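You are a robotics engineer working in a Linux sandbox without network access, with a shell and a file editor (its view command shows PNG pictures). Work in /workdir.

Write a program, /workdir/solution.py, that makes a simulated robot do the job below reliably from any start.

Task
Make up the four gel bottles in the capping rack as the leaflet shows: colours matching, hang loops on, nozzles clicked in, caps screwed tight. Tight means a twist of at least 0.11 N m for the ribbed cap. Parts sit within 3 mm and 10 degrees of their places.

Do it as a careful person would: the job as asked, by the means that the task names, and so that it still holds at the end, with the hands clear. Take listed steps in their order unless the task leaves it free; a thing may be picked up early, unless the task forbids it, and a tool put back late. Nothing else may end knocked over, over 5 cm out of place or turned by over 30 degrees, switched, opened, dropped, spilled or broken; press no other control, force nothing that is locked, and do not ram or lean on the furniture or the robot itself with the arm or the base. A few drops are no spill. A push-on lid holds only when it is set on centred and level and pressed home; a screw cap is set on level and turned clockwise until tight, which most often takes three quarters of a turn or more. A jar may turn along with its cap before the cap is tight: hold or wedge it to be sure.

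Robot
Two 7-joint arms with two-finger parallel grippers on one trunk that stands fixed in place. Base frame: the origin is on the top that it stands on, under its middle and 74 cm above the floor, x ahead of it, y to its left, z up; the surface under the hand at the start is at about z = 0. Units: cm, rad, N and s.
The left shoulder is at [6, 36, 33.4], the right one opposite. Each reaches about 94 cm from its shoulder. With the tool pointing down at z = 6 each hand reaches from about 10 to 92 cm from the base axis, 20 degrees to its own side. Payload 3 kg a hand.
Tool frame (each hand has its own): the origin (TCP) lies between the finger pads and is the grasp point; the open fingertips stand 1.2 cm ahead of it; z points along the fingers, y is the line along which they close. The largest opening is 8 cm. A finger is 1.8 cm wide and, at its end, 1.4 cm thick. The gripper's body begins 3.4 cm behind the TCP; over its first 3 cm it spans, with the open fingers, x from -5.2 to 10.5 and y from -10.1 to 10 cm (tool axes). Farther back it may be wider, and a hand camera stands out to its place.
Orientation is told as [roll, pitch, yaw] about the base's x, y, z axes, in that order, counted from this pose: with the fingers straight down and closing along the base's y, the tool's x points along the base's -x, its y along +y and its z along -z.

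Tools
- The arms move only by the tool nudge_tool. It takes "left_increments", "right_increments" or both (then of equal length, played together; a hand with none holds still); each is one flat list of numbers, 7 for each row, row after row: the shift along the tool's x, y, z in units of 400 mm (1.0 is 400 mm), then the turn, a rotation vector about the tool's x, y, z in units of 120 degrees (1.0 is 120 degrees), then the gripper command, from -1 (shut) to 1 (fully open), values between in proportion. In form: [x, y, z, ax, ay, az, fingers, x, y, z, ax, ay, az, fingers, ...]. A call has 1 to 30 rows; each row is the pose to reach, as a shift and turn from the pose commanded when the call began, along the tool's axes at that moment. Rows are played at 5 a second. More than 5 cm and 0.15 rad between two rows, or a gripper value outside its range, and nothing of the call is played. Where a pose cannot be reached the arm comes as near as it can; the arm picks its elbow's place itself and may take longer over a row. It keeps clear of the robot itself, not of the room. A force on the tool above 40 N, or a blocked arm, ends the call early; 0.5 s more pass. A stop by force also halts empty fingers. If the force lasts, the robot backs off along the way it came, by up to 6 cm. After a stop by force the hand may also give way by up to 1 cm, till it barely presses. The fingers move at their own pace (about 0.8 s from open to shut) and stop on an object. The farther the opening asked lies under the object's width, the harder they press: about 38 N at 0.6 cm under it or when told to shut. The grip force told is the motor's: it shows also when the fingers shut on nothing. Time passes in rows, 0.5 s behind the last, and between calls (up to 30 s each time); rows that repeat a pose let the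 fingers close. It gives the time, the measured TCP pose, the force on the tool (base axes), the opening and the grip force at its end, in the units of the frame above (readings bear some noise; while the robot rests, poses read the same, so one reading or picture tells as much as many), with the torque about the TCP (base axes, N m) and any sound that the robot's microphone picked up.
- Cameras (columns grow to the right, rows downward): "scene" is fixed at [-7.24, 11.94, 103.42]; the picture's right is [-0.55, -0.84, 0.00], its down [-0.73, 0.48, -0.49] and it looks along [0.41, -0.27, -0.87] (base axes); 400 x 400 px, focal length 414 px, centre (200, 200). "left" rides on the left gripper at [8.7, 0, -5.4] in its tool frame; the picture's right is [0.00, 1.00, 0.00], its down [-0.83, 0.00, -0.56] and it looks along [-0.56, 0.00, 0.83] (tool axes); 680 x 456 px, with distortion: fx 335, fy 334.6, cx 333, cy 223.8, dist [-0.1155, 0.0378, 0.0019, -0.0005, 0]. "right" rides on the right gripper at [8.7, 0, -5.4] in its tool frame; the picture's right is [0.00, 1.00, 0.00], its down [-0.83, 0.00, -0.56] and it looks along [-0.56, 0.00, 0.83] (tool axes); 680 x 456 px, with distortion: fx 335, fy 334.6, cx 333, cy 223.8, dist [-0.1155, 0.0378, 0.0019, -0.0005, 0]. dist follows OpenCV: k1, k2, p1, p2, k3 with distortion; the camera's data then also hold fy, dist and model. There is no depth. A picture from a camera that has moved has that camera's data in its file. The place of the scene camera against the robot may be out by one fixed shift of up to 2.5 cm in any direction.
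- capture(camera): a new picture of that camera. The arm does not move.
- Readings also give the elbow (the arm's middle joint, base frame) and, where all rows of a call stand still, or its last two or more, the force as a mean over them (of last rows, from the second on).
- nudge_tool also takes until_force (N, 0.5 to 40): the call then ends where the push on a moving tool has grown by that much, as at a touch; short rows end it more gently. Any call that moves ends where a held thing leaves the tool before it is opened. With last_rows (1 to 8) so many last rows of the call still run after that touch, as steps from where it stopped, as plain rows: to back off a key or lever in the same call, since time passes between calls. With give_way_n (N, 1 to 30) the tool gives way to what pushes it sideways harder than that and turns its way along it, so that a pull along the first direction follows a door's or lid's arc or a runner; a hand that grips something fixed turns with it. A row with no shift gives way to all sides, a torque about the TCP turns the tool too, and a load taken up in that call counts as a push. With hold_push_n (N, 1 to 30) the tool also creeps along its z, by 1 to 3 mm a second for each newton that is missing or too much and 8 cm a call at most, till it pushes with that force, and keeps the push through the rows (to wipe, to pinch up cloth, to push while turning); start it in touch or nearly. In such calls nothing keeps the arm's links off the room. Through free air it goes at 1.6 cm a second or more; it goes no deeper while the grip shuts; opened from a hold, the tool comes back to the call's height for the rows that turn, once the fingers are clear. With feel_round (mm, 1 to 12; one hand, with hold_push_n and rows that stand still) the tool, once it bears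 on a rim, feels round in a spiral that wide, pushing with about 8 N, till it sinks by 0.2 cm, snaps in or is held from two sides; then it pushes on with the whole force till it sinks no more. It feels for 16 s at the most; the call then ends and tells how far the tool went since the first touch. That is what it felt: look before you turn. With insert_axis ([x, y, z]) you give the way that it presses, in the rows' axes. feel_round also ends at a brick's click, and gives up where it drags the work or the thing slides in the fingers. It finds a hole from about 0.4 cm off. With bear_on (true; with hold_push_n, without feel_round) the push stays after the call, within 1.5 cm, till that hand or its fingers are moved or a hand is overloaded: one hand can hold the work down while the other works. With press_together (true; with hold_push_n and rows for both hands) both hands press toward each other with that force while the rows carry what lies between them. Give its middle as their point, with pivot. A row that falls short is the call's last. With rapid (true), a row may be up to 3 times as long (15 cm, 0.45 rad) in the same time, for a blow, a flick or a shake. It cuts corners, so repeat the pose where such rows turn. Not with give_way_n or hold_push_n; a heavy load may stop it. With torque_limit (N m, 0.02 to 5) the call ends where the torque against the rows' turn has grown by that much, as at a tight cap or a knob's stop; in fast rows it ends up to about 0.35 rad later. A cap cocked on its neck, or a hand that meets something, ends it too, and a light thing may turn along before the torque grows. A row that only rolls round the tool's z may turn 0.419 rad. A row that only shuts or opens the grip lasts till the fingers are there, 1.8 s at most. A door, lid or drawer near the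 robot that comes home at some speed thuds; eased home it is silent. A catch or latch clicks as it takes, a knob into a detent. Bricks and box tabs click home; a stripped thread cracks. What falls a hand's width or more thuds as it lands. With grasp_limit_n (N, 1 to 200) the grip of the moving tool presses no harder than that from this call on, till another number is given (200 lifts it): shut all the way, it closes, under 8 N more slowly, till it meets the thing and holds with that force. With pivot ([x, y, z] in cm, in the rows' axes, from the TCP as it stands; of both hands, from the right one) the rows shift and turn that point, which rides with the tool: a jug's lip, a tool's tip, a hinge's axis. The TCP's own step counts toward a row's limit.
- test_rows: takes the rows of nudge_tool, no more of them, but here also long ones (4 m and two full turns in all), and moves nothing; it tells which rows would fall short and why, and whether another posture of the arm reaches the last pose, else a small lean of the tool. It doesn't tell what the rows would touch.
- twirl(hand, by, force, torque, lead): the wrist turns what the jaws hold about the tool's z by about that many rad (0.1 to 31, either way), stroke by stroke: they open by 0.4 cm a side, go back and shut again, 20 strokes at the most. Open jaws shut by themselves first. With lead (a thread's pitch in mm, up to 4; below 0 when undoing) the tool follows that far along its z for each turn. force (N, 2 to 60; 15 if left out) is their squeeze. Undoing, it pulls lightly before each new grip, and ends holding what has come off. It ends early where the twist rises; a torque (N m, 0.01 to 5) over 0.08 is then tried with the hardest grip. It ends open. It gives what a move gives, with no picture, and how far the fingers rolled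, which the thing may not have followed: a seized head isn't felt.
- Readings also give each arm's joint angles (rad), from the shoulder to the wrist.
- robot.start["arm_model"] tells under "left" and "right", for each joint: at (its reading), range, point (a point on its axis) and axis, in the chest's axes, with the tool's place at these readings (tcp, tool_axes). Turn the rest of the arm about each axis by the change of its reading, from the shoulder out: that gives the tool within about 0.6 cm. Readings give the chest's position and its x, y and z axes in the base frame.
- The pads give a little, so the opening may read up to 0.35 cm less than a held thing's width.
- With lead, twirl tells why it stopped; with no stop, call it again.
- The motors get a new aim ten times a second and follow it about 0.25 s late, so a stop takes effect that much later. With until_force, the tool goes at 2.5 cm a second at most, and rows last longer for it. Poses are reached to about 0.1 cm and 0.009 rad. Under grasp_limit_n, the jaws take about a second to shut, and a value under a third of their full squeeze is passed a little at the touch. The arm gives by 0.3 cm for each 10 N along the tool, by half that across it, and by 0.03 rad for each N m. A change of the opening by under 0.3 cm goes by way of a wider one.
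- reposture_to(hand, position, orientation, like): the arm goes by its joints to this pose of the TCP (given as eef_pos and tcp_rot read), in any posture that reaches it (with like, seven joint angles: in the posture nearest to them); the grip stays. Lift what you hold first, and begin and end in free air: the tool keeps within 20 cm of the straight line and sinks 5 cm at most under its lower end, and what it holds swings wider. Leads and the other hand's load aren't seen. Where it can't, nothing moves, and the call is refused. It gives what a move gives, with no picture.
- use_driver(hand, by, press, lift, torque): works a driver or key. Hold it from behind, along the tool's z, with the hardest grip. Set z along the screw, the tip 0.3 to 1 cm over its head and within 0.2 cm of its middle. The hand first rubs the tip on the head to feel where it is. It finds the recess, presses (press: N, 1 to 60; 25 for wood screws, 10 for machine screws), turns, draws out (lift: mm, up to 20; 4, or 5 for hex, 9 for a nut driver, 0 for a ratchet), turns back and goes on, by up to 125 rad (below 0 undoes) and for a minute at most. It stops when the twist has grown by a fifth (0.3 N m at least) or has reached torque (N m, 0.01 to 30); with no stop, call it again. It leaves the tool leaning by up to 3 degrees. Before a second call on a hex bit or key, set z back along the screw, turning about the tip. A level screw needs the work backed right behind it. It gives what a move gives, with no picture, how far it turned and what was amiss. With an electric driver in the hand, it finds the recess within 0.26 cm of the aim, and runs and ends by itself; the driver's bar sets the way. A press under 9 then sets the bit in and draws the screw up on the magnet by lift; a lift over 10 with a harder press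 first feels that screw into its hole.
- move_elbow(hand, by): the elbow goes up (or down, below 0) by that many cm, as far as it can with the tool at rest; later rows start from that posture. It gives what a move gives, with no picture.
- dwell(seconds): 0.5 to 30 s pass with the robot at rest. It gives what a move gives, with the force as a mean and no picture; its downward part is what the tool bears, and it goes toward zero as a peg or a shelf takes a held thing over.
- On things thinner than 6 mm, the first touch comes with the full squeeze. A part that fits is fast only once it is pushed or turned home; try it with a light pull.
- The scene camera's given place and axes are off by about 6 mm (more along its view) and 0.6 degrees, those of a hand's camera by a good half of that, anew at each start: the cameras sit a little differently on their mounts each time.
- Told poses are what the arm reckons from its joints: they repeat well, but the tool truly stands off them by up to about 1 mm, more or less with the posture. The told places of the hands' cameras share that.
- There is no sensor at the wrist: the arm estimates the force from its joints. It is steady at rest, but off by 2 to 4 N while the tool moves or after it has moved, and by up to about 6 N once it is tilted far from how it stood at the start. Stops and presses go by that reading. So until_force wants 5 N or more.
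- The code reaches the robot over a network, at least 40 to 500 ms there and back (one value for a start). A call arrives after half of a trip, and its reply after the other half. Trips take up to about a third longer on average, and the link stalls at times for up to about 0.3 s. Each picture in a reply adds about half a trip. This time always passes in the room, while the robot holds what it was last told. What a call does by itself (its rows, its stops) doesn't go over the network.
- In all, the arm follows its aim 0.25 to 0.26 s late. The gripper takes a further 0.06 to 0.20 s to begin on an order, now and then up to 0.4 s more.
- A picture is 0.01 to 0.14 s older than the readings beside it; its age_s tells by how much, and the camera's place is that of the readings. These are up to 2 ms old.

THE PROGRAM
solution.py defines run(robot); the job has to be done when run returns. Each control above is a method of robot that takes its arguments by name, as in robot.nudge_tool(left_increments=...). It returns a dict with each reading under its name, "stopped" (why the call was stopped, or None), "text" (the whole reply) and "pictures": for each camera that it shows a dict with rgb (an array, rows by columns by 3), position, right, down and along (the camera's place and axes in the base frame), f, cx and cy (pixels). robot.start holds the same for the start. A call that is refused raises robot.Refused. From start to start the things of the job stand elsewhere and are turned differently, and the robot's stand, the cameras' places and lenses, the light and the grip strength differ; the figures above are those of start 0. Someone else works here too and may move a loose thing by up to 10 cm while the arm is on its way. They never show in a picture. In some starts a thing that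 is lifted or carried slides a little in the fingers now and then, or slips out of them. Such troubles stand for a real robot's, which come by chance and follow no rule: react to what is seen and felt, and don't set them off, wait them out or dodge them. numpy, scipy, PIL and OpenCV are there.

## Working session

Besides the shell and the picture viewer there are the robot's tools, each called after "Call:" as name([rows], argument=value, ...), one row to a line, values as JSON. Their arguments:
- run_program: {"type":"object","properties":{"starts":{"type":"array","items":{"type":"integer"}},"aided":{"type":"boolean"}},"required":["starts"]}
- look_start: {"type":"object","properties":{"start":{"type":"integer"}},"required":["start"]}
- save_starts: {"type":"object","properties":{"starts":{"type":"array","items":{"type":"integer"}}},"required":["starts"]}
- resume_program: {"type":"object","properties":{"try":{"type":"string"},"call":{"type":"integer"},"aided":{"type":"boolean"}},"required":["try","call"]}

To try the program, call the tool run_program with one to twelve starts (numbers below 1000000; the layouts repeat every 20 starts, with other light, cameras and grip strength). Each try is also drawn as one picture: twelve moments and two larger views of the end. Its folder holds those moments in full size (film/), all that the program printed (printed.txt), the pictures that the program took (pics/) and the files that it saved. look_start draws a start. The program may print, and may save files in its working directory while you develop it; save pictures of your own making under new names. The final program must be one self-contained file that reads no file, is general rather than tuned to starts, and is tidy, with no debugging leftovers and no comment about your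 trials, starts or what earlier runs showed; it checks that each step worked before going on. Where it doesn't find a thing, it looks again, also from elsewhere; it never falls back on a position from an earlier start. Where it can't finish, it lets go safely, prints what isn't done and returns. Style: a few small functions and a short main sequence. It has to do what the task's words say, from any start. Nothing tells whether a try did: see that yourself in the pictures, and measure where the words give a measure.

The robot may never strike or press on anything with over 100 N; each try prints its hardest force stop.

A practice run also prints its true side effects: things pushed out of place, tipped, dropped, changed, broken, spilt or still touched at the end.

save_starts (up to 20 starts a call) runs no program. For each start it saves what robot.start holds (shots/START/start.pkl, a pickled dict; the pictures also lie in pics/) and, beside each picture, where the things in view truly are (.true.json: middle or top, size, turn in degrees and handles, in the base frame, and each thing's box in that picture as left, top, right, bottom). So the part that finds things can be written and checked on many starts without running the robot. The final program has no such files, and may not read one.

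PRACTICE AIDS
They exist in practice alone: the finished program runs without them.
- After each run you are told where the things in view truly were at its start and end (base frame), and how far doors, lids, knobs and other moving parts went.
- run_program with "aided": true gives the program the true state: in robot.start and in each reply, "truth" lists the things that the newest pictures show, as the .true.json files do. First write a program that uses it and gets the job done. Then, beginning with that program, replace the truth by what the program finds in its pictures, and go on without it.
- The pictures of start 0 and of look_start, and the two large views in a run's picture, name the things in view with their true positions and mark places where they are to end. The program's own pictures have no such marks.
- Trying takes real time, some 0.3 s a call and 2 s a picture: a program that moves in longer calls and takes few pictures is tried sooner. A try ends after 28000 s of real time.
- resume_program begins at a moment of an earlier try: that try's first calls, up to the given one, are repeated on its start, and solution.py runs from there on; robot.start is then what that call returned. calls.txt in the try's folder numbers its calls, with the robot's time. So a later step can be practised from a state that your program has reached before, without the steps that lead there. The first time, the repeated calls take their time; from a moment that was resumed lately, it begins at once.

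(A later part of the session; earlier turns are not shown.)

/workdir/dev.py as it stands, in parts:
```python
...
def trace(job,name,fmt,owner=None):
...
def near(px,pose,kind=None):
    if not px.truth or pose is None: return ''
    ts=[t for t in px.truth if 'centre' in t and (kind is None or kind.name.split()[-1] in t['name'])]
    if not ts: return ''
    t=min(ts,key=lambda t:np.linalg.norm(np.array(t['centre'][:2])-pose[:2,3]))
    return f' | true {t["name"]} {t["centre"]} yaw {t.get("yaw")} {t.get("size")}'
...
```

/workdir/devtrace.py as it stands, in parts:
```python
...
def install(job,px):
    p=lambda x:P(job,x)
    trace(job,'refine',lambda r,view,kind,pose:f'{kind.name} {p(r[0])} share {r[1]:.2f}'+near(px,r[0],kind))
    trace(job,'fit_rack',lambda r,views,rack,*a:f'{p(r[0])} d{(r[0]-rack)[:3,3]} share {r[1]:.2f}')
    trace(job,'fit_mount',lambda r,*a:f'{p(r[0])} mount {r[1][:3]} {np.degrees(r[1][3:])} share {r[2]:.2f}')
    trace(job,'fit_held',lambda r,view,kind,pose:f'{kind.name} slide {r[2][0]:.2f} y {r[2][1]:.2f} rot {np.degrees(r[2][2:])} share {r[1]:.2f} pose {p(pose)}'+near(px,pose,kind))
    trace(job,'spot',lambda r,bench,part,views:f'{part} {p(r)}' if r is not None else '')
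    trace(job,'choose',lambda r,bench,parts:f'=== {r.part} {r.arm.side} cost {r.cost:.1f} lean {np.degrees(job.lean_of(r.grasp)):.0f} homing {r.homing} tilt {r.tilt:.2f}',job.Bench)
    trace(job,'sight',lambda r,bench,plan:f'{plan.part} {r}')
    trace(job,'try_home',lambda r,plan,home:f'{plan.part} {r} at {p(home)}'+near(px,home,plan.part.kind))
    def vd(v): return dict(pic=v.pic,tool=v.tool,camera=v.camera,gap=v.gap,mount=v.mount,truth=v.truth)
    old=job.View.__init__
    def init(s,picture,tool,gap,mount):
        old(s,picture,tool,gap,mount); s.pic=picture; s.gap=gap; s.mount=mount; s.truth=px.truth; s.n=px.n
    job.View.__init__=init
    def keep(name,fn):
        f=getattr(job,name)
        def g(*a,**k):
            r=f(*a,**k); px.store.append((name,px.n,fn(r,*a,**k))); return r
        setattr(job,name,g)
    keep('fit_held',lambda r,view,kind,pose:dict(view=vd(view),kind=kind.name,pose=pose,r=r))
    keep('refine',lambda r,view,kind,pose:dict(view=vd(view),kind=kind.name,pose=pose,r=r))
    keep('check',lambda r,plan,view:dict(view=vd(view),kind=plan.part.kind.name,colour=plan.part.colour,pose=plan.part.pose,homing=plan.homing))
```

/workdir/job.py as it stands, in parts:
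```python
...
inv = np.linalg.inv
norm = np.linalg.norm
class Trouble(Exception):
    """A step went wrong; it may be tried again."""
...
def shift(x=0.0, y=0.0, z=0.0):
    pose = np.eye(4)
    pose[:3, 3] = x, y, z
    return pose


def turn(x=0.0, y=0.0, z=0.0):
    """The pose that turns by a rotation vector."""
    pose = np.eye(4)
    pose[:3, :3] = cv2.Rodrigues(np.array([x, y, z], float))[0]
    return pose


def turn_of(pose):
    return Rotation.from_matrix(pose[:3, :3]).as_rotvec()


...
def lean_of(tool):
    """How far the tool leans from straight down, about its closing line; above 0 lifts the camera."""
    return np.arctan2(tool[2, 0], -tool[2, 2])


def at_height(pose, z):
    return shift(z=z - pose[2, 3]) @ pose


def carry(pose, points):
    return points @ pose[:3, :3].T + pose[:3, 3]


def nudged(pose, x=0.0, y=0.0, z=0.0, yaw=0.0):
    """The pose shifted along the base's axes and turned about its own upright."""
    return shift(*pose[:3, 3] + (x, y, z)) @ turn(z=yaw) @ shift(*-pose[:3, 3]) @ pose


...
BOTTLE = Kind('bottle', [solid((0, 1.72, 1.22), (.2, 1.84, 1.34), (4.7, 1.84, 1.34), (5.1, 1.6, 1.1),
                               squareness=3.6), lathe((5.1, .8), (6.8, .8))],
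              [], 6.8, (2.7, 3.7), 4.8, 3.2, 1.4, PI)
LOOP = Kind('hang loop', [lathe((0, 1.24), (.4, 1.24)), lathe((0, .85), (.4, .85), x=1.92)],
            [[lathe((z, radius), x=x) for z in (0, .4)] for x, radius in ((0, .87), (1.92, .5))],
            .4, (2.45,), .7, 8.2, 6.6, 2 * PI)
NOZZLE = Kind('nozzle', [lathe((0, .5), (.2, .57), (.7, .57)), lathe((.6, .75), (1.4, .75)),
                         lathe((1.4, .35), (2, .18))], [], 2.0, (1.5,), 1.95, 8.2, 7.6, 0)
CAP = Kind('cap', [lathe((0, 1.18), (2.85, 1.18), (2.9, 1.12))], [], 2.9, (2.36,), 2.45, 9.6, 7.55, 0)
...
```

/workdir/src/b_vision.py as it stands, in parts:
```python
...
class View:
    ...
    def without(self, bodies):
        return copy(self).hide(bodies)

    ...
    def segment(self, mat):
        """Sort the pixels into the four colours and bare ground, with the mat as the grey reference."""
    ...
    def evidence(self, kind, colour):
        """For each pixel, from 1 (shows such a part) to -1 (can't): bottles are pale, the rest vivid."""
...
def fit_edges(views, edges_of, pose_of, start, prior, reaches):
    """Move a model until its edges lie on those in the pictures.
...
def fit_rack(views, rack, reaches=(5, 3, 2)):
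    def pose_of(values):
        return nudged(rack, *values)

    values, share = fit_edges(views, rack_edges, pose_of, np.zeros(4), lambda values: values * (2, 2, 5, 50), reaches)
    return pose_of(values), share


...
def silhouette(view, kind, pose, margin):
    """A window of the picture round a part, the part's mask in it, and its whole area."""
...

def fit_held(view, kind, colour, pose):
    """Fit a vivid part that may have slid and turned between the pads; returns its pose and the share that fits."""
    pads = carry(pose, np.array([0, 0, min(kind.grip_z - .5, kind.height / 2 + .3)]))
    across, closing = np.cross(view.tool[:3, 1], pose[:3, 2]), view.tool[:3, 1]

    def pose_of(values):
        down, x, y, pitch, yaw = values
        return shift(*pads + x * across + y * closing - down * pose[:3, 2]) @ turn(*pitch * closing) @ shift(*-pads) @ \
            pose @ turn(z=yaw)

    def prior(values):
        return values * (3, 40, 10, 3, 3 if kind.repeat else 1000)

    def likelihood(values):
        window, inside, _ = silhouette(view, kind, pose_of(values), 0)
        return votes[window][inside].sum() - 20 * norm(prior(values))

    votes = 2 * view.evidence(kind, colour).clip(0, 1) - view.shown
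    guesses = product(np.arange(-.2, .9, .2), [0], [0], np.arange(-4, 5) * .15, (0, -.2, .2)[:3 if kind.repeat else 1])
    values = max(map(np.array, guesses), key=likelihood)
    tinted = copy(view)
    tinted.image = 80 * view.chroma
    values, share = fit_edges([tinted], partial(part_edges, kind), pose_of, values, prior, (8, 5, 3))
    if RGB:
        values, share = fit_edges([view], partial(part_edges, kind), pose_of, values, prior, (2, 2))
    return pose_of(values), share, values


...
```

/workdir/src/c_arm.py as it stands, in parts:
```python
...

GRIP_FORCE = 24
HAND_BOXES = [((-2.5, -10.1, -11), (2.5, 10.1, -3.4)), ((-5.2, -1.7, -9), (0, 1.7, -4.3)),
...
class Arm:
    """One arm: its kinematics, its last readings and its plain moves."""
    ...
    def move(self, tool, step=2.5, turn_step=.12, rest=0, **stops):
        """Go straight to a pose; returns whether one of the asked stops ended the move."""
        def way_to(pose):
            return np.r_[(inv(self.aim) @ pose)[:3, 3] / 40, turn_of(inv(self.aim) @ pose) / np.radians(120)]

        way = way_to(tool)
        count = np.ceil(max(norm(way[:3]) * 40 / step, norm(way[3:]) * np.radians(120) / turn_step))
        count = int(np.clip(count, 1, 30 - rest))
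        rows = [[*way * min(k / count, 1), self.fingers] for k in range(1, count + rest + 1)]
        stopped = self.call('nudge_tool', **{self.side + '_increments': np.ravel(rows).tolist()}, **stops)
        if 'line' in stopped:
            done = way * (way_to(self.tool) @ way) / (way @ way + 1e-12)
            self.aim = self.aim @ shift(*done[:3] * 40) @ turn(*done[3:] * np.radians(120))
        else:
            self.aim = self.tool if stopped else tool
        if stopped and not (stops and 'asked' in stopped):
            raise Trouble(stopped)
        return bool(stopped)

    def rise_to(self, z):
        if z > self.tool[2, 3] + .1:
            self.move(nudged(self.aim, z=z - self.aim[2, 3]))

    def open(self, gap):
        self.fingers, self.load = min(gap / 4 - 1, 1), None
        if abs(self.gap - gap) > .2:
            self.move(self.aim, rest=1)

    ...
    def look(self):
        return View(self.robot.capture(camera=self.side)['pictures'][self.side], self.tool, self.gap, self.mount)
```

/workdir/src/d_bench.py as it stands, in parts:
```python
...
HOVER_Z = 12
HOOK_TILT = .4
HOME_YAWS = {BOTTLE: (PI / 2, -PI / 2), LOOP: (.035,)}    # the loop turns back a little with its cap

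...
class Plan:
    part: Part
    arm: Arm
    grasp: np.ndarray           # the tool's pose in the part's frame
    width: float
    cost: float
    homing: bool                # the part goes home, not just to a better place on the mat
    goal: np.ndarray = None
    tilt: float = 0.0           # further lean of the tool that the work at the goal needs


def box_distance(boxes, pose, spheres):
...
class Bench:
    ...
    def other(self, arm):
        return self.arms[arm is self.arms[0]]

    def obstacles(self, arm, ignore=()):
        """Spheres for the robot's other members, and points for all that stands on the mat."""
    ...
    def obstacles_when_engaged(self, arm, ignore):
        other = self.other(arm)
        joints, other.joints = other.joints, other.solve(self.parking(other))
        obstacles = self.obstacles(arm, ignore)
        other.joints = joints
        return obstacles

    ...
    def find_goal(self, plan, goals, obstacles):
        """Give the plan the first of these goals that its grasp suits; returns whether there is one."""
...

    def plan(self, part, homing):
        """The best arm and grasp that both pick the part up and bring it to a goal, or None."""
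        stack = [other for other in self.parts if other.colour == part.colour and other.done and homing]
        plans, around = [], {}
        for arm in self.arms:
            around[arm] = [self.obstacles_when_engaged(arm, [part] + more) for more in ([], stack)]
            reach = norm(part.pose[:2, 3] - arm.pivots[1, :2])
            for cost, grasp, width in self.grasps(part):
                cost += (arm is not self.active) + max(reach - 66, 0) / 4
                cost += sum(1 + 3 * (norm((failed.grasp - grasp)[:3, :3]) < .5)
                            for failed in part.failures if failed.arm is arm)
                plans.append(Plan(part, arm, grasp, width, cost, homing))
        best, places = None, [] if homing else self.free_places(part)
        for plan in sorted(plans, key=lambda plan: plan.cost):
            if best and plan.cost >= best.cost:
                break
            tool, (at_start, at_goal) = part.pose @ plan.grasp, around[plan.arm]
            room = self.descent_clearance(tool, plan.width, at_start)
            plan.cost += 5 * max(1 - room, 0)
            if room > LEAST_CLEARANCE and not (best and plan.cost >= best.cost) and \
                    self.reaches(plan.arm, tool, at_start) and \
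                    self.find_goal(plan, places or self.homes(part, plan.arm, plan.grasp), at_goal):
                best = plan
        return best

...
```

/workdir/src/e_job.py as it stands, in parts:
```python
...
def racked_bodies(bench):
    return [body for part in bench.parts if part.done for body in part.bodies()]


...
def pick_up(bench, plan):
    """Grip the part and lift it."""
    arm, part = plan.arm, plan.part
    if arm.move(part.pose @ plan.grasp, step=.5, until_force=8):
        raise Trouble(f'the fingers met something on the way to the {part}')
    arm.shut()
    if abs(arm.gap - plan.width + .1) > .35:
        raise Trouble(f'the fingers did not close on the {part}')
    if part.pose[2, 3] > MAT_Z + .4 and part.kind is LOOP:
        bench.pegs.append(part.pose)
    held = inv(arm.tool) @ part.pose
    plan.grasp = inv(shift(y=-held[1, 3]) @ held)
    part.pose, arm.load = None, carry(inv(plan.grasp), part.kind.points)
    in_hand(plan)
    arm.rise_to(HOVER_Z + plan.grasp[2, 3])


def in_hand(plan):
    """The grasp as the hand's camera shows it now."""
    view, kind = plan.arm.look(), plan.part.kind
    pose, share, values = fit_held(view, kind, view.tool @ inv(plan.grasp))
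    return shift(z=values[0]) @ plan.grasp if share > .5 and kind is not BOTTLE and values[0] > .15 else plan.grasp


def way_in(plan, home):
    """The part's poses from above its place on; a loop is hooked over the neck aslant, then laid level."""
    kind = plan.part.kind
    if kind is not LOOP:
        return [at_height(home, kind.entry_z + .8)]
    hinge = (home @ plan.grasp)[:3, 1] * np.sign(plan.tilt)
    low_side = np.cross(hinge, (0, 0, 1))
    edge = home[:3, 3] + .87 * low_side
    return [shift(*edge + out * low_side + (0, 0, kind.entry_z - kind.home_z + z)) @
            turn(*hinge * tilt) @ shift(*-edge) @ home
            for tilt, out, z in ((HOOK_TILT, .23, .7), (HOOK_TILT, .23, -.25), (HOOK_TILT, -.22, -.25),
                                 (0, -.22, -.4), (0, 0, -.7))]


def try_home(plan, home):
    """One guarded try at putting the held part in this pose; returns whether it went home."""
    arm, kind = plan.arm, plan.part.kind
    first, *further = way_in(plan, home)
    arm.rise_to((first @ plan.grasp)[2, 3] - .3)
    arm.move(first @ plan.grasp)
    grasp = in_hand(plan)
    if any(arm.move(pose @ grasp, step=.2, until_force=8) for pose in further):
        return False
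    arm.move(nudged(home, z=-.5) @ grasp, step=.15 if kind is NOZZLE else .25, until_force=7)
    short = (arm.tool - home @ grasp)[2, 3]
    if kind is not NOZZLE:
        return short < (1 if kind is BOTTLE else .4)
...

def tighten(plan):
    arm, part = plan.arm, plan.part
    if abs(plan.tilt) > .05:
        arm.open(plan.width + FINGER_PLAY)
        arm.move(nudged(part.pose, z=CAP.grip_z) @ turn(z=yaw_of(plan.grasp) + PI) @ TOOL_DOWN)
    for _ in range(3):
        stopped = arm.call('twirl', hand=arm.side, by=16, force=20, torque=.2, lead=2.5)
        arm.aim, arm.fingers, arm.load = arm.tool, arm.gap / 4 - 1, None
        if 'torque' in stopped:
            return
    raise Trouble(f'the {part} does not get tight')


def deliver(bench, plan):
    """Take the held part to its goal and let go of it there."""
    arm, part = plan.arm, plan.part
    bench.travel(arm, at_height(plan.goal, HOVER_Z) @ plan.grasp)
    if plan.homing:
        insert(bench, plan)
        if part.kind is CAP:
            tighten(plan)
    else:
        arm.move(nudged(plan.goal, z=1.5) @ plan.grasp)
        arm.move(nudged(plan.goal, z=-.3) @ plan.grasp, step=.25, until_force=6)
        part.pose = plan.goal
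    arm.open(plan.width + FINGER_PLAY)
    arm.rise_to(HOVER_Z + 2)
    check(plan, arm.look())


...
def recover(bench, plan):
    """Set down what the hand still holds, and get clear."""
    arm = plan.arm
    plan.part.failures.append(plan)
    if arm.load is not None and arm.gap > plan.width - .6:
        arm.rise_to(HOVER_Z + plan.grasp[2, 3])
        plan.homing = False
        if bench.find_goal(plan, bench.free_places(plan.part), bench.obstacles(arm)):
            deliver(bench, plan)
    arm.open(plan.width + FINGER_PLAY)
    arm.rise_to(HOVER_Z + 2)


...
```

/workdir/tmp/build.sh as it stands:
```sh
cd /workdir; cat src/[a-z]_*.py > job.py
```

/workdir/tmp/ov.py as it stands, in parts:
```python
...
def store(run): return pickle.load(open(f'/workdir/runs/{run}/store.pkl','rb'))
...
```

```bash
cd /workdir; python3 - <<'E'
p='src/b_vision.py'; s=open(p).read()
old=s[s.index("def fit_held("):]
s=s.replace(old,'''def fit_held(view, kind, colour, pose):
    """Fit a vivid part that may have slid and turned between the pads; returns its pose and the share that fits."""
    pads = carry(pose, np.array([0, 0, kind.grip_z - .5]))
    closing, up = view.tool[:3, 1], pose[:3, 2]
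    votes = 2 * view.evidence(kind, colour).clip(0, 1) - view.shown

    def pose_of(values):
        x, y, z, pitch, yaw = values
        moved = shift(*pads + x * np.cross(closing, up) + y * closing + z * up)
        return moved @ turn(*pitch * closing) @ shift(*-pads) @ pose @ turn(z=yaw)

    def prior(values):
        return values * (40, 10, 3, 3, 3 if kind.repeat else 1000)

    def likelihood(values):
        window, inside, _ = silhouette(view, kind, pose_of(values), 0)
        return votes[window][inside].sum() - 20 * norm(prior(values))

    guesses = product([0], [0], np.arange(-5, 3) * .2, np.arange(-4, 5) * .15, (0, -.2, .2)[:3 if kind.repeat else 1])
    values = max(map(np.array, guesses), key=likelihood)
    tinted = copy(view)
    tinted.image = 80 * view.chroma
    for picture, reaches in ((tinted, (8, 5, 3)), (view, (2, 2))):
        values, share = fit_edges([picture], partial(part_edges, kind), pose_of, values, prior, reaches)
    values[3] *= kind is LOOP or abs(values[3]) > .14    # a small tilt of a round part can't be made out
    return pose_of(values), share
''')
open(p,'w').write(s)

p='src/c_arm.py'; s=open(p).read()
s=s.replace("GRIP_FORCE = 24","GRIP_FORCE = 32")
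old=s[s.index("        if 'line' in stopped:"):s.index("    def rise_to(")]
s=s.replace(old,'''        if not stopped and norm((self.tool - tool)[:3, 3]) > .6:
            stopped = f'the {self.side} arm fell short of {tool[:3, 3].round(1)}'
        if 'line' in stopped:
            done = way * (way_to(self.tool) @ way) / (way @ way + 1e-12)
            self.aim = self.aim @ shift(*done[:3] * 40) @ turn(*done[3:] * np.radians(120))
        else:
            self.aim = self.tool if stopped else tool
        if stopped and not (stops and 'asked' in stopped):
            raise Trouble(stopped)
        return bool(stopped)

''')
open(p,'w').write(s)

p='src/d_bench.py'; s=open(p).read()
s=s.replace("HOOK_TILT = .4","HOOK_TILT = .5").replace("LOOP: (.035,)}","LOOP: (.07,)}")
s=s.replace('''    tilt: float = 0.0           # further lean of the tool that the work at the goal needs
''','''    tilt: float = 0.0           # further lean of the tool that the work at the goal needs
    gripped: np.ndarray = None  # the grasp as it was when the fingers closed
''')
s=s.replace('''    def plan(self, part, homing):
        """The best arm and grasp that both pick the part up and bring it to a goal, or None."""
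        stack = [other for other in self.parts if other.colour == part.colour and other.done and homing]
        plans, around = [], {}
        for arm in self.arms:
            around[arm] = [self.obstacles_when_engaged(arm, [part] + more) for more in ([], stack)]
''','''    def stack_under(self, part):
        return [other for other in self.parts if other.colour == part.colour and other.done and other is not part]

    def plan(self, part, homing):
        """The best arm and grasp that both pick the part up and bring it to a goal, or None."""
        plans, around = [], {}
        for arm in self.arms:
            around[arm] = [self.obstacles_when_engaged(arm, [part] + more)
                           for more in ([], self.stack_under(part) * homing)]
''')
open(p,'w').write(s)

p='src/e_job.py'; s=open(p).read()
old=s[s.index("    held = inv(arm.tool) @ part.pose\n"):s.index("def tighten(")]
s=s.replace(old,'''    held = inv(arm.tool) @ part.pose
    plan.grasp = plan.gripped = inv(shift(y=-held[1, 3]) @ held)
    part.pose, arm.load = None, carry(inv(plan.grasp), part.kind.points)
    arm.rise_to(HOVER_Z + plan.grasp[2, 3])


def regard(bench, plan):
    """Look how the part sits in the fingers now, and bring the plan's grasp up to date."""
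    arm, part = plan.arm, plan.part
    if abs(arm.gap - plan.width + .1) > .3:
        raise Trouble(f'the {part} has rolled over in the fingers')
    if part.kind is not BOTTLE:
        view = arm.look().segment(bench.mat)
        pose, share = fit_held(view, part.kind, part.colour, view.tool @ inv(plan.gripped))
        if share > .35:
            plan.grasp = inv(pose) @ view.tool
    tipped = abs(lean_of(plan.grasp) - lean_of(plan.gripped))
    if tipped > .1 and plan.homing and (tipped > .4 or not bench.find_goal(
            plan, [(plan.goal, plan.tilt)], bench.obstacles(arm, bench.stack_under(part)))):
        raise Trouble(f'the {part} has tipped in the fingers')


def way_in(plan, home):
    """The part's poses from above its place on; a loop is hooked over the neck aslant, then laid level."""
    kind = plan.part.kind
    if kind is not LOOP:
        return [at_height(home, kind.entry_z + z) for z in (1, .25)]
    hinge = np.r_[(home @ plan.grasp)[:2, 1], 0] * np.sign(plan.tilt)
    low_side = np.cross(hinge, (0, 0, 1))
    edge = home[:3, 3] + .87 * low_side
    return [shift(*edge + out * low_side + (0, 0, kind.entry_z - kind.home_z + z)) @
            turn(*hinge * tilt) @ shift(*-edge) @ home
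            for tilt, out, z in ((HOOK_TILT, .4, .8), (HOOK_TILT, .4, -.33), (HOOK_TILT, -.25, -.33),
                                 (0, -.2, -.45), (0, 0, -.7))]


def try_home(bench, plan, home):
    """One guarded try at putting the held part in this pose; returns whether it went home."""
    arm, kind = plan.arm, plan.part.kind
    first, *further = way_in(plan, home)
    arm.rise_to((first @ plan.grasp)[2, 3] - .3)
    arm.move(first @ plan.grasp)
    regard(bench, plan)
    gap = arm.gap
    if any(arm.move(pose @ plan.grasp, step=.2, until_force=8) for pose in further):
        return False
    arm.move(nudged(home, z=-.5) @ plan.grasp, step=.15 if kind is NOZZLE else .25, until_force=7)
    short = (arm.tool - home @ plan.grasp)[2, 3]
    if kind is not NOZZLE:
        return abs(arm.gap - gap) < .12 and short < {BOTTLE: 1, LOOP: .8, CAP: .35}[kind]
    if 'snap' not in arm.reply['text'] and short < .55:
        arm.move(nudged(home, z=-.9) @ plan.grasp, step=.1, until_force=12)
    return 'snap' in arm.reply['text']


def insert(bench, plan):
    """Bring the held part home, feeling round for its place if need be."""
    arm, part = plan.arm, plan.part
    view = arm.look().without(racked_bodies(bench) + [carry(arm.tool, arm.load)])
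    rack, share = fit_rack([view], arm.rack)
    home = (rack @ inv(arm.rack) if share > .5 else np.eye(4)) @ plan.goal
    across = (home @ plan.grasp)[:2, 1]
    for x, y in ((0, 0), (1, 0), (-1, 0), (0, 1), (0, -1), (2, 0), (-2, 0), (1, 1), (-1, -1), (1, -1), (-1, 1)):
        pose = nudged(home, *.14 * (x * across[::-1] * (1, -1) + y * across))
        if try_home(bench, plan, pose):
            part.pose, part.done = pose, True
            return
    raise Trouble(f'the {part} does not go home')


''')
s=s.replace('''    if abs(plan.tilt) > .05:
        arm.open(plan.width''','''    if abs(lean_of(arm.tool)) > .05:
        arm.open(plan.width''')
s=s.replace('''    else:
        arm.move(nudged(plan.goal, z=1.5) @ plan.grasp)
''','''    else:
        arm.move(nudged(plan.goal, z=1.5) @ plan.grasp)
''')
s=s.replace("        plan.homing = False\n","        plan.homing, plan.gripped = False, plan.grasp\n")
open(p,'w').write(s)

p='devtrace.py'; s=open(p).read()
old=s[s.index("    trace(job,'fit_held'"):s.index("    trace(job,'spot'")]
s=s.replace(old,'''    def fh(r,view,kind,colour,pose):
        d=job.inv(pose)@r[0]
        return f'{kind.name} d {d[:3,3]} rot {np.degrees(job.turn_of(d)).round()} share {r[1]:.2f} pose {p(r[0])}'+near(px,r[0],kind)
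    trace(job,'fit_held',fh)
    oldmove=job.Arm.move
    def move(s,tool,*a,**k):
        try: return oldmove(s,tool,*a,**k)
        finally:
            e=(s.tool-tool)[:3,3]
            print(f'      lag {e}'+(' TEXT '+s.reply['text'][:300].replace(chr(10),' / ') if np.linalg.norm(e)>.6 and not s.reply['stopped'] else ''))
            px.store.append(('move',px.n,dict(side=s.side,target=tool,tool=s.tool,kw=k,stopped=s.reply['stopped'])))
    job.Arm.move=move
''')
s=s.replace("lambda r,plan,home:f'{plan.part} {r} at","lambda r,bench,plan,home:f'{plan.part} {r} at")
s=s.replace("keep('fit_held',lambda r,view,kind,pose:dict(view=vd(view),kind=kind.name,pose=pose,r=r))","keep('fit_held',lambda r,view,kind,colour,pose:dict(view=vd(view),kind=kind.name,colour=colour,pose=pose,r=r))\n    keep('try_home',lambda r,bench,plan,home:dict(ok=r,kind=plan.part.kind.name,home=home,goal=plan.goal,grasp=plan.grasp,gripped=plan.gripped,side=plan.arm.side,tilt=plan.tilt))\n    keep('fit_rack',lambda r,views,rack,*a:dict(view=dict(vd(views[0]),shown=views[0].shown>0),rack=rack,r=r))")
open(p,'w').write(s)
E
sh tmp/build.sh; cd tmp; python3 tp.py 2 11 12 19 13; rm -rf /workdir/runs/019* /workdir/runs/020*/pics /workdir/runs/021*
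```

```text
2 10.1 70 [14] LLRL(10.0,43d) LLLL(4.0,17d) LLRR' RRL'L 
11 16.1 80 [15] RLR(4.6,17d)R(9.0,43d) LLLL(4.1,17d) RRR(4.3,17d)R(5.8,26d) RLLL(7.7,34d) 
12 17.1 78 [15] RRL'(5.4,17d)R(7.7,17d) LLLL(4.0,17d) LLRR(5.4,26d) RRLR'(7.7,17d) 
19 16.8 72 [15] LR'(7.1,-17d)R(8.2,26d)L(10.7,34d) LLLL(5.4,26d) RRRR(8.7,26d) RRRL' 
13 9.8 75 [16] LLR'R LLLL<green cap>L RRRL LLLL 
```

```bash
cd /workdir; sed -i 's/if arm.load is not None and arm.gap > plan.width - .6:/if arm.load is not None and arm.gap > .2:/' src/e_job.py; sh tmp/build.sh
```

```text
(no output)
```

Call:
run_program(starts=[2,4,8,9,11,13,18,19], aided=true)

```text
start 2: the program ran to its end; ended at 752 s after 378 calls; force stops 1, the hardest at 40 N; side effects: none; picture: runs/024_start2/film.png
truly, at the start (base frame, cm): open mint bottle middle [39.1, 33.4, 4.0], turned 151.0 degrees; hang loop middle [25.7, -29.1, 1.6], turned 0.0 degrees; open lemon bottle middle [39.7, 24.6, 4.0], turned -72.0 degrees; hang loop middle [32.2, -29.1, 1.6], turned 0.0 degrees; open rose bottle middle [16.2, -6.6, 4.0], turned -164.0 degrees; hang loop middle [31.2, -22.1, 1.6], turned 0.0 degrees; open lavender bottle middle [22.1, 33.2, 4.0], turned -16.0 degrees; hang loop middle [24.7, -22.1, 1.6], turned 0.0 degrees; ribbed cap middle [17.9, -20.3, 2.1], turned 160.0 degrees; ribbed cap middle [44.3, -3.4, 2.1], turned 134.0 degrees; ribbed cap middle [44.2, -7.9, 2.1], turned -12.0 degrees; dropper nozzle middle [41.3, 6.4, 1.6], turned 173.0 degrees; ribbed cap middle [16.6, 6.1, 2.1], turned -123.0 degrees; bottling leaflet middle [59.6, -1.9, 13.3], turned -91.0 degrees; black work mat middle [30.9, -1.6, 1.0], turned -90.0 degrees; capping rack middle [25.4, -1.6, 1.9],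 turned -90.0 degrees
truly, at the end (base frame, cm): open mint bottle middle [25.4, 8.3, 4.8], turned 84.0 degrees; hang loop middle [26.1, 8.3, 6.8], turned -1.0 degrees; open lemon bottle middle [25.4, 1.7, 4.8], turned -94.0 degrees; hang loop middle [26.2, 1.6, 6.8], turned -1.0 degrees; open rose bottle middle [25.4, -4.9, 4.8], turned -94.0 degrees; hang loop middle [26.1, -4.9, 6.8], turned 2.0 degrees; open lavender bottle middle [25.4, -11.5, 4.8], turned 85.0 degrees; hang loop middle [26.1, -11.5, 6.8], turned 7.0 degrees; ribbed cap middle [25.4, 8.3, 8.4], turned 146.0 degrees; ribbed cap middle [25.4, 1.7, 8.4], turned 166.0 degrees; ribbed cap middle [25.4, -4.9, 8.4], turned 157.0 degrees; ribbed cap middle [25.4, -11.5, 8.4], turned 57.0 degrees
The purple nozzle needs another try: stopped in row 1 (left hand): the force on the tool passed its limit at 40 N (the readings are from after the stop); the commanded pose is now the measured one
Not done: nothing

start 4: the program ran to its end; ended at 529 s after 381 calls; force stops 0; side effects: none; picture: runs/024_start4/film.png
truly, at the start (base frame, cm): open mint bottle middle [20.1, -9.8, 4.0], turned -84.0 degrees; hang loop middle [30.7, -34.1, 1.6], turned 0.0 degrees; open lemon bottle middle [22.0, -2.3, 4.0], turned -63.0 degrees; hang loop middle [37.2, -34.1, 1.6], turned 0.0 degrees; open rose bottle middle [45.3, -9.7, 4.0], turned 61.0 degrees; hang loop middle [36.2, -27.1, 1.6], turned 0.0 degrees; open lavender bottle middle [36.4, 11.7, 4.0], turned -64.0 degrees; hang loop middle [29.7, -27.1, 1.6], turned 0.0 degrees; dropper nozzle middle [50.6, -23.9, 1.6], turned -53.0 degrees; ribbed cap middle [47.2, -17.1, 2.1], turned 96.0 degrees; ribbed cap middle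 [28.0, -38.7, 2.1], turned -105.0 degrees; dropper nozzle middle [40.7, -1.2, 1.6], turned 70.0 degrees; ribbed cap middle [41.9, 3.0, 2.1], turned -138.0 degrees; dropper nozzle middle [48.7, 17.3, 1.6], turned 94.0 degrees; ribbed cap middle [24.5, -34.2, 2.1], turned 124.0 degrees; bottling leaflet middle [64.6, -6.0, 13.3], turned -90.0 degrees
truly, at the end (base frame, cm): open mint bottle middle [30.5, 3.4, 4.8], turned 90.0 degrees; hang loop middle [31.2, 3.6, 6.8], turned 16.0 degrees; open lemon bottle middle [30.4, -3.2, 4.8], turned -89.0 degrees; hang loop middle [31.1, -3.1, 6.8], turned 8.0 degrees; open rose bottle middle [30.4, -9.9, 4.8], turned -90.0 degrees; hang loop middle [31.2, -9.9, 6.8], turned 5.0 degrees; open lavender bottle middle [30.4, -16.4, 4.8], turned -89.0 degrees; hang loop middle [31.2, -16.2, 6.8], turned 13.0 degrees; dropper nozzle middle [30.4, 3.4, 8.6], turned 151.0 degrees; ribbed cap middle [47.2, -17.1, 2.1], turned 96.0 degrees; dropper nozzle middle [30.4, -3.2, 8.6], turned -150.0 degrees; ribbed cap middle [28.0, -38.7, 2.1], turned -105.0 degrees; dropper nozzle middle [30.4, -9.9, 8.6], turned 41.0 degrees; ribbed cap middle [43.9, 4.6, 1.8], turned 137.0 degrees; dropper nozzle middle [30.4, -16.4, 8.6], turned 88.0 degrees; ribbed cap middle [24.5, -34.2, 2.1], turned 124.0 degrees
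The pink hang loop needs another try: the left arm fell short of [ 30.4 -10.1   8.1]
The pink cap needs another try: stopped (right hand): the held thing left the tool; the commanded pose is now the measured one
Giving up: not every cap is in its place
Not done: green cap, yellow cap, pink cap, purple cap

start 8: the program ran to its end; ended at 606 s after 341 calls; force stops 0; side effects: none; picture: runs/024_start8/film.png
truly, at the start (base frame, cm): open mint bottle middle [47.8, -5.5, 4.0], turned -71.0 degrees; hang loop middle [30.7, -34.1, 1.6], turned 0.0 degrees; open lemon bottle middle [50.3, 4.2, 4.0], turned 143.0 degrees; hang loop middle [37.2, -34.1, 1.6], turned 0.0 degrees; open rose bottle middle [23.9, 15.0, 4.0], turned -27.0 degrees; hang loop middle [36.2, -27.1, 1.6], turned 0.0 degrees; open lavender bottle middle [19.0, -0.4, 4.0], turned 45.0 degrees; hang loop middle [29.7, -27.1, 1.6], turned 0.0 degrees; dropper nozzle middle [34.2, 27.0, 1.6], turned -26.0 degrees; ribbed cap middle [38.3, -7.1, 2.1], turned -23.0 degrees; dropper nozzle middle [25.6, 22.6, 1.6], turned -120.0 degrees; ribbed cap middle [24.8, -29.1, 2.1], turned -147.0 degrees; dropper nozzle middle [31.8, 22.9, 1.6], turned -5.0 degrees; ribbed cap middle [30.7, -43.4, 2.1], turned -162.0 degrees; dropper nozzle middle [23.0, -11.2, 1.6], turned 33.0 degrees; ribbed cap middle [49.3, -27.3, 2.1], turned -108.0 degrees
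truly, at the end (base frame, cm): open mint bottle middle [30.4, 3.3, 4.8], turned 89.0 degrees; hang loop middle [31.1, 3.3, 6.8], turned 5.0 degrees; open lemon bottle middle [30.4, -3.3, 4.8], turned -90.0 degrees; hang loop middle [31.1, -3.3, 6.8], turned 5.0 degrees; open rose bottle middle [30.5, -9.8, 4.8], turned -90.0 degrees; hang loop middle [31.2, -9.8, 6.8], turned 6.0 degrees; open lavender bottle middle [30.5, -16.6, 4.8], turned 90.0 degrees; hang loop middle [31.3, -16.5, 6.8], turned 5.0 degrees; dropper nozzle middle [38.5, -1.0, 1.3], turned -42.0 degrees; ribbed cap middle [38.3, -7.1, 2.1], turned -23.0 degrees; dropper nozzle middle [25.6, 22.6, 1.6], turned -108.0 degrees; ribbed cap middle [24.8, -29.1, 2.1], turned -147.0 degrees; dropper nozzle middle [30.5, -9.8, 8.6], turned 173.0 degrees; ribbed cap middle [30.7, -43.4, 2.1], turned -162.0 degrees; dropper nozzle middle [30.5, -16.6, 8.6], turned -163.0 degrees; ribbed cap middle [49.3, -27.3, 2.1], turned -108.0 degrees
The green bottle needs another try: stopped in row 5 (right hand): the held thing left the tool; the commanded pose is now the measured one
The yellow nozzle needs another try: stopped in row 5 (right hand): the held thing left the tool; the commanded pose is now the measured one
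The green nozzle needs another try: stopped (right hand): the held thing left the tool; the commanded pose is now the measured one
The green nozzle needs another try: the green nozzle has tipped in the fingers
The green nozzle needs another try: the green nozzle has tipped in the fingers
The green nozzle needs another try: the green nozzle has tipped in the fingers
Giving up: stopped (left hand): the held thing left the tool; the commanded pose is now the measured one
Not done: green nozzle, yellow nozzle, green cap, yellow cap, pink cap, purple cap

start 9: the program ran to its end; ended at 893 s after 468 calls; force stops 0; side effects: none; picture: runs/024_start9/film.png
truly, at the start (base frame, cm): open mint bottle middle [20.6, 21.4, 4.0], turned 104.0 degrees; hang loop middle [30.7, -34.1, 1.6], turned 0.0 degrees; open lemon bottle middle [27.1, 17.2, 4.0], turned -83.0 degrees; hang loop middle [37.2, -34.1, 1.6], turned 0.0 degrees; open rose bottle middle [21.6, -0.3, 4.0], turned -10.0 degrees; hang loop middle [36.2, -27.1, 1.6], turned 0.0 degrees; open lavender bottle middle [44.8, 23.9, 4.0], turned -142.0 degrees; hang loop middle [29.7, -27.1, 1.6], turned 0.0 degrees; dropper nozzle middle [31.7, 18.4, 1.6], turned 18.0 degrees; ribbed cap middle [45.0, -38.9, 2.1], turned 73.0 degrees; dropper nozzle middle [50.5, 14.0, 1.6], turned -164.0 degrees; ribbed cap middle [24.2, -35.9, 2.1], turned 137.0 degrees; dropper nozzle middle [19.3, 14.0, 1.6], turned 135.0 degrees; ribbed cap middle [49.3, -21.2, 2.1], turned 41.0 degrees; dropper nozzle middle [47.2, 7.7, 1.6], turned 141.0 degrees; ribbed cap middle [37.7, -39.0, 2.1], turned 116.0 degrees
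truly, at the end (base frame, cm): open mint bottle middle [30.4, 3.3, 4.8], turned 84.0 degrees; hang loop middle [31.1, 3.3, 6.8], turned -1.0 degrees; open lemon bottle middle [30.4, -3.3, 4.8], turned -93.0 degrees; hang loop middle [31.1, -3.3, 6.8], turned 0.0 degrees; open rose bottle middle [30.4, -9.9, 4.8], turned 86.0 degrees; hang loop middle [31.2, -9.9, 6.8], turned 0.0 degrees; open lavender bottle middle [30.4, -16.5, 4.8], turned 85.0 degrees; hang loop middle [31.1, -16.5, 6.8], turned 1.0 degrees; ribbed cap middle [30.4, 3.3, 8.4], turned -121.0 degrees; ribbed cap middle [30.4, -3.3, 8.4], turned 141.0 degrees; ribbed cap middle [30.4, -9.9, 8.4], turned 29.0 degrees; ribbed cap middle [30.4, -16.5, 8.4], turned 177.0 degrees
The purple hang loop needs another try: the left arm fell short of [ 30.6 -16.5   8. ]
The yellow hang loop needs another try: the yellow hang loop has tipped in the fingers
The yellow cap needs another try: the left arm fell short of [ 24.3 -36.    3.2]
Not done: nothing

start 11: the program ran to its end; ended at 426 s after 228 calls; force stops 1, the hardest at 44 N; side effects: fill green is still touched; fill green nozzle is still touched; picture: runs/024_start11/film.png
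truly, at the start (base frame, cm): open mint bottle middle [15.0, 24.4, 4.0], turned -23.0 degrees; hang loop middle [25.7, -29.1, 1.6], turned 0.0 degrees; open lemon bottle middle [35.3, 21.1, 4.0], turned -172.0 degrees; hang loop middle [32.2, -29.1, 1.6], turned 0.0 degrees; open rose bottle middle [17.4, 12.4, 4.0], turned -4.0 degrees; hang loop middle [31.2, -22.1, 1.6], turned 0.0 degrees; open lavender bottle middle [41.7, 26.0, 4.0], turned -10.0 degrees; hang loop middle [24.7, -22.1, 1.6], turned 0.0 degrees; ribbed cap middle [46.3, -8.5, 2.1], turned 103.0 degrees; dropper nozzle middle [22.3, 29.6, 1.6], turned 56.0 degrees; ribbed cap middle [34.6, -34.1, 2.1], turned -27.0 degrees; ribbed cap middle [19.3, -28.9, 2.1], turned 170.0 degrees; dropper nozzle middle [15.4, -3.9, 1.6], turned -155.0 degrees; ribbed cap middle [42.0, -24.5, 2.1], turned -51.0 degrees; bottling leaflet middle [58.9, -1.6, 13.3], turned -90.0 degrees
truly, at the end (base frame, cm): open mint bottle middle [32.0, -35.9, 48.3], turned -2.0 degrees; hang loop middle [32.0, -36.3, 50.4], turned -89.0 degrees; open lemon bottle middle [25.4, 1.7, 4.8], turned -92.0 degrees; hang loop middle [26.2, 1.7, 6.8], turned 6.0 degrees; open rose bottle middle [25.4, -4.8, 4.8], turned 88.0 degrees; hang loop middle [26.2, -4.8, 6.8], turned 4.0 degrees; open lavender bottle middle [25.4, -11.5, 4.8], turned -90.0 degrees; hang loop middle [26.1, -11.4, 6.8], turned 15.0 degrees; dropper nozzle middle [32.0, -35.3, 52.1], turned -42.0 degrees; ribbed cap middle [46.3, -8.5, 2.1], turned 103.0 degrees; dropper nozzle middle [22.3, 29.6, 1.6], turned 56.0 degrees; ribbed cap middle [34.6, -34.1, 2.1], turned -27.0 degrees; dropper nozzle middle [25.4, -4.8, 8.6], turned -15.0 degrees; ribbed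 cap middle [19.3, -28.9, 2.1], turned 170.0 degrees; dropper nozzle middle [15.4, -3.9, 1.6], turned -155.0 degrees; ribbed cap middle [42.0, -24.5, 2.1], turned -51.0 degrees
The green nozzle needs another try: the green nozzle has tipped in the fingers
Giving up: stopped in row 4 (right hand): the force on the tool passed its limit at 44 N (the readings are from after the stop); the commanded pose is now the measured one
Not done: green nozzle, yellow nozzle, purple nozzle, green cap, yellow cap, pink cap, purple cap

start 13: the program ran to its end; ended at 839 s after 391 calls; force stops 0; side effects: none; picture: runs/024_start13/film.png
truly, at the start (base frame, cm): open mint bottle middle [20.0, 10.0, 4.0], turned 93.0 degrees; hang loop middle [30.7, -34.1, 1.6], turned 0.0 degrees; open lemon bottle middle [27.9, 28.6, 4.0], turned -32.0 degrees; hang loop middle [37.2, -34.1, 1.6], turned 0.0 degrees; open rose bottle middle [20.1, -5.6, 4.0], turned 28.0 degrees; hang loop middle [36.2, -27.1, 1.6], turned 0.0 degrees; open lavender bottle middle [41.3, 3.0, 4.0], turned -20.0 degrees; hang loop middle [29.7, -27.1, 1.6], turned 0.0 degrees; dropper nozzle middle [46.3, -38.0, 1.6], turned 62.0 degrees; ribbed cap middle [37.5, -23.1, 2.1], turned 18.0 degrees; dropper nozzle middle [45.1, 11.3, 1.6], turned 46.0 degrees; ribbed cap middle [22.5, -13.0, 2.1], turned -92.0 degrees; dropper nozzle middle [41.3, 12.8, 1.6], turned 52.0 degrees; ribbed cap middle [40.0, -13.9, 2.1], turned 41.0 degrees; dropper nozzle middle [40.7, 30.2, 1.6], turned 39.0 degrees; ribbed cap middle [23.9, -27.5, 2.1], turned 91.0 degrees
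truly, at the end (base frame, cm): open mint bottle middle [30.4, 3.3, 4.8], turned 84.0 degrees; hang loop middle [31.2, 3.3, 6.8], turned -1.0 degrees; open lemon bottle middle [30.4, -3.3, 4.8], turned 87.0 degrees; hang loop middle [31.1, -3.3, 6.8], turned 4.0 degrees; open rose bottle middle [30.4, -9.9, 4.8], turned -94.0 degrees; hang loop middle [31.1, -9.9, 6.8], turned 0.0 degrees; open lavender bottle middle [30.4, -16.5, 4.8], turned -95.0 degrees; hang loop middle [31.1, -16.5, 6.8], turned 2.0 degrees; ribbed cap middle [30.4, 3.3, 8.4], turned 93.0 degrees; ribbed cap middle [30.4, -3.3, 8.4], turned 78.0 degrees; ribbed cap middle [30.4, -9.9, 8.4], turned 59.0 degrees; ribbed cap middle [30.4, -16.5, 8.4], turned 168.0 degrees
The purple cap needs another try: the left arm fell short of [ 23.9 -27.5   5.8]
The purple cap needs another try: the left arm fell short of [ 23.9 -27.5   5.8]
Not done: nothing

start 18: the program ran to its end; ended at 902 s after 380 calls; force stops 0; side effects: none; picture: runs/024_start18/film.png
truly, at the start (base frame, cm): open mint bottle middle [43.5, 20.1, 4.0], turned -103.0 degrees; hang loop middle [25.7, -24.1, 1.6], turned 0.0 degrees; open lemon bottle middle [36.1, 30.9, 4.0], turned -109.0 degrees; hang loop middle [32.2, -24.1, 1.6], turned 0.0 degrees; open rose bottle middle [43.7, 4.1, 4.0], turned 117.0 degrees; hang loop middle [31.2, -17.1, 1.6], turned 0.0 degrees; open lavender bottle middle [29.8, 36.5, 4.0], turned -94.0 degrees; hang loop middle [24.7, -17.1, 1.6], turned 0.0 degrees; dropper nozzle middle [24.5, -13.2, 1.6], turned 154.0 degrees; ribbed cap middle [36.6, 7.9, 2.1], turned 75.0 degrees; dropper nozzle middle [25.7, 24.1, 1.6], turned 127.0 degrees; ribbed cap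 middle [18.0, -0.6, 2.1], turned 153.0 degrees; dropper nozzle middle [43.9, 11.3, 1.6], turned 61.0 degrees; ribbed cap middle [43.8, -21.3, 2.1], turned 17.0 degrees; dropper nozzle middle [35.5, 24.1, 1.6], turned 38.0 degrees; ribbed cap middle [44.4, -2.3, 2.1], turned -13.0 degrees
truly, at the end (base frame, cm): open mint bottle middle [25.4, 13.3, 4.8], turned -94.0 degrees; hang loop middle [26.2, 13.4, 6.8], turned 13.0 degrees; open lemon bottle middle [25.4, 6.7, 4.8], turned -96.0 degrees; hang loop middle [26.2, 6.7, 6.8], turned -6.0 degrees; open rose bottle middle [25.4, 0.1, 4.8], turned 86.0 degrees; hang loop middle [26.1, 0.0, 6.8], turned -2.0 degrees; open lavender bottle middle [25.4, -6.5, 4.8], turned -93.0 degrees; hang loop middle [26.1, -6.6, 6.8], turned -1.0 degrees; dropper nozzle middle [25.4, 13.3, 8.7], turned -148.0 degrees; ribbed cap middle [25.4, 13.3, 8.4], turned 91.0 degrees; ribbed cap middle [25.4, 6.7, 8.4], turned -60.0 degrees; ribbed cap middle [25.4, 0.1, 8.4], turned -179.0 degrees; dropper nozzle middle [25.4, -6.5, 8.6], turned 129.0 degrees; ribbed cap middle [25.4, -6.5, 8.4], turned 107.0 degrees
The purple nozzle needs another try: stopped (right hand): the held thing left the tool; the commanded pose is now the measured one
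Not done: nothing

start 19: the program ran to its end; ended at 801 s after 446 calls; force stops 0; side effects: none; picture: runs/024_start19/film.png
truly, at the start (base frame, cm): open mint bottle middle [15.4, 4.5, 4.0], turned 75.0 degrees; hang loop middle [25.7, -19.1, 1.6], turned 0.0 degrees; open lemon bottle middle [41.1, 39.4, 4.0], turned 166.0 degrees; hang loop middle [32.2, -19.1, 1.6], turned 0.0 degrees; open rose bottle middle [26.1, 45.8, 4.0], turned 125.0 degrees; hang loop middle [31.2, -12.1, 1.6], turned 0.0 degrees; open lavender bottle middle [22.9, 33.7, 4.0], turned -20.0 degrees; hang loop middle [24.7, -12.1, 1.6], turned 0.0 degrees; dropper nozzle middle [45.8, 13.4, 1.6], turned 146.0 degrees; ribbed cap middle [36.5, -24.3, 2.1], turned -164.0 degrees; dropper nozzle middle [22.5, 41.3, 1.6], turned 153.0 degrees; ribbed cap middle [40.3, 14.4, 2.1], turned 85.0 degrees; dropper nozzle middle [33.4, 18.1, 1.6], turned -112.0 degrees; ribbed cap middle [21.7, -26.2, 2.1], turned -127.0 degrees; dropper nozzle middle [25.4, 27.4, 1.6], turned 57.0 degrees; ribbed cap middle [42.0, 8.9, 2.1], turned 12.0 degrees
truly, at the end (base frame, cm): open mint bottle middle [25.4, 18.3, 4.8], turned 86.0 degrees; hang loop middle [26.2, 18.3, 6.8], turned -1.0 degrees; open lemon bottle middle [25.4, 11.7, 4.8], turned 84.0 degrees; hang loop middle [26.1, 11.6, 6.8], turned -2.0 degrees; open rose bottle middle [25.4, 5.1, 4.8], turned 86.0 degrees; hang loop middle [26.2, 5.1, 6.8], turned 0.0 degrees; open lavender bottle middle [25.4, -1.5, 4.8], turned 87.0 degrees; hang loop middle [26.1, -1.5, 6.8], turned 2.0 degrees; ribbed cap middle [25.4, 18.3, 8.4], turned -13.0 degrees; ribbed cap middle [25.4, 11.7, 8.4], turned -171.0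 degrees; ribbed cap middle [25.4, 5.1, 8.4], turned 130.0 degrees; ribbed cap middle [25.4, -1.5, 8.4], turned 175.0 degrees
The pink bottle needs another try: the pink bottle does not go home
The purple hang loop needs another try: the left arm fell short of [25.4 -1.3  8.2]
The yellow nozzle needs another try: the right arm refused a move: it found no way there; nothing moved
Not done: nothing
```

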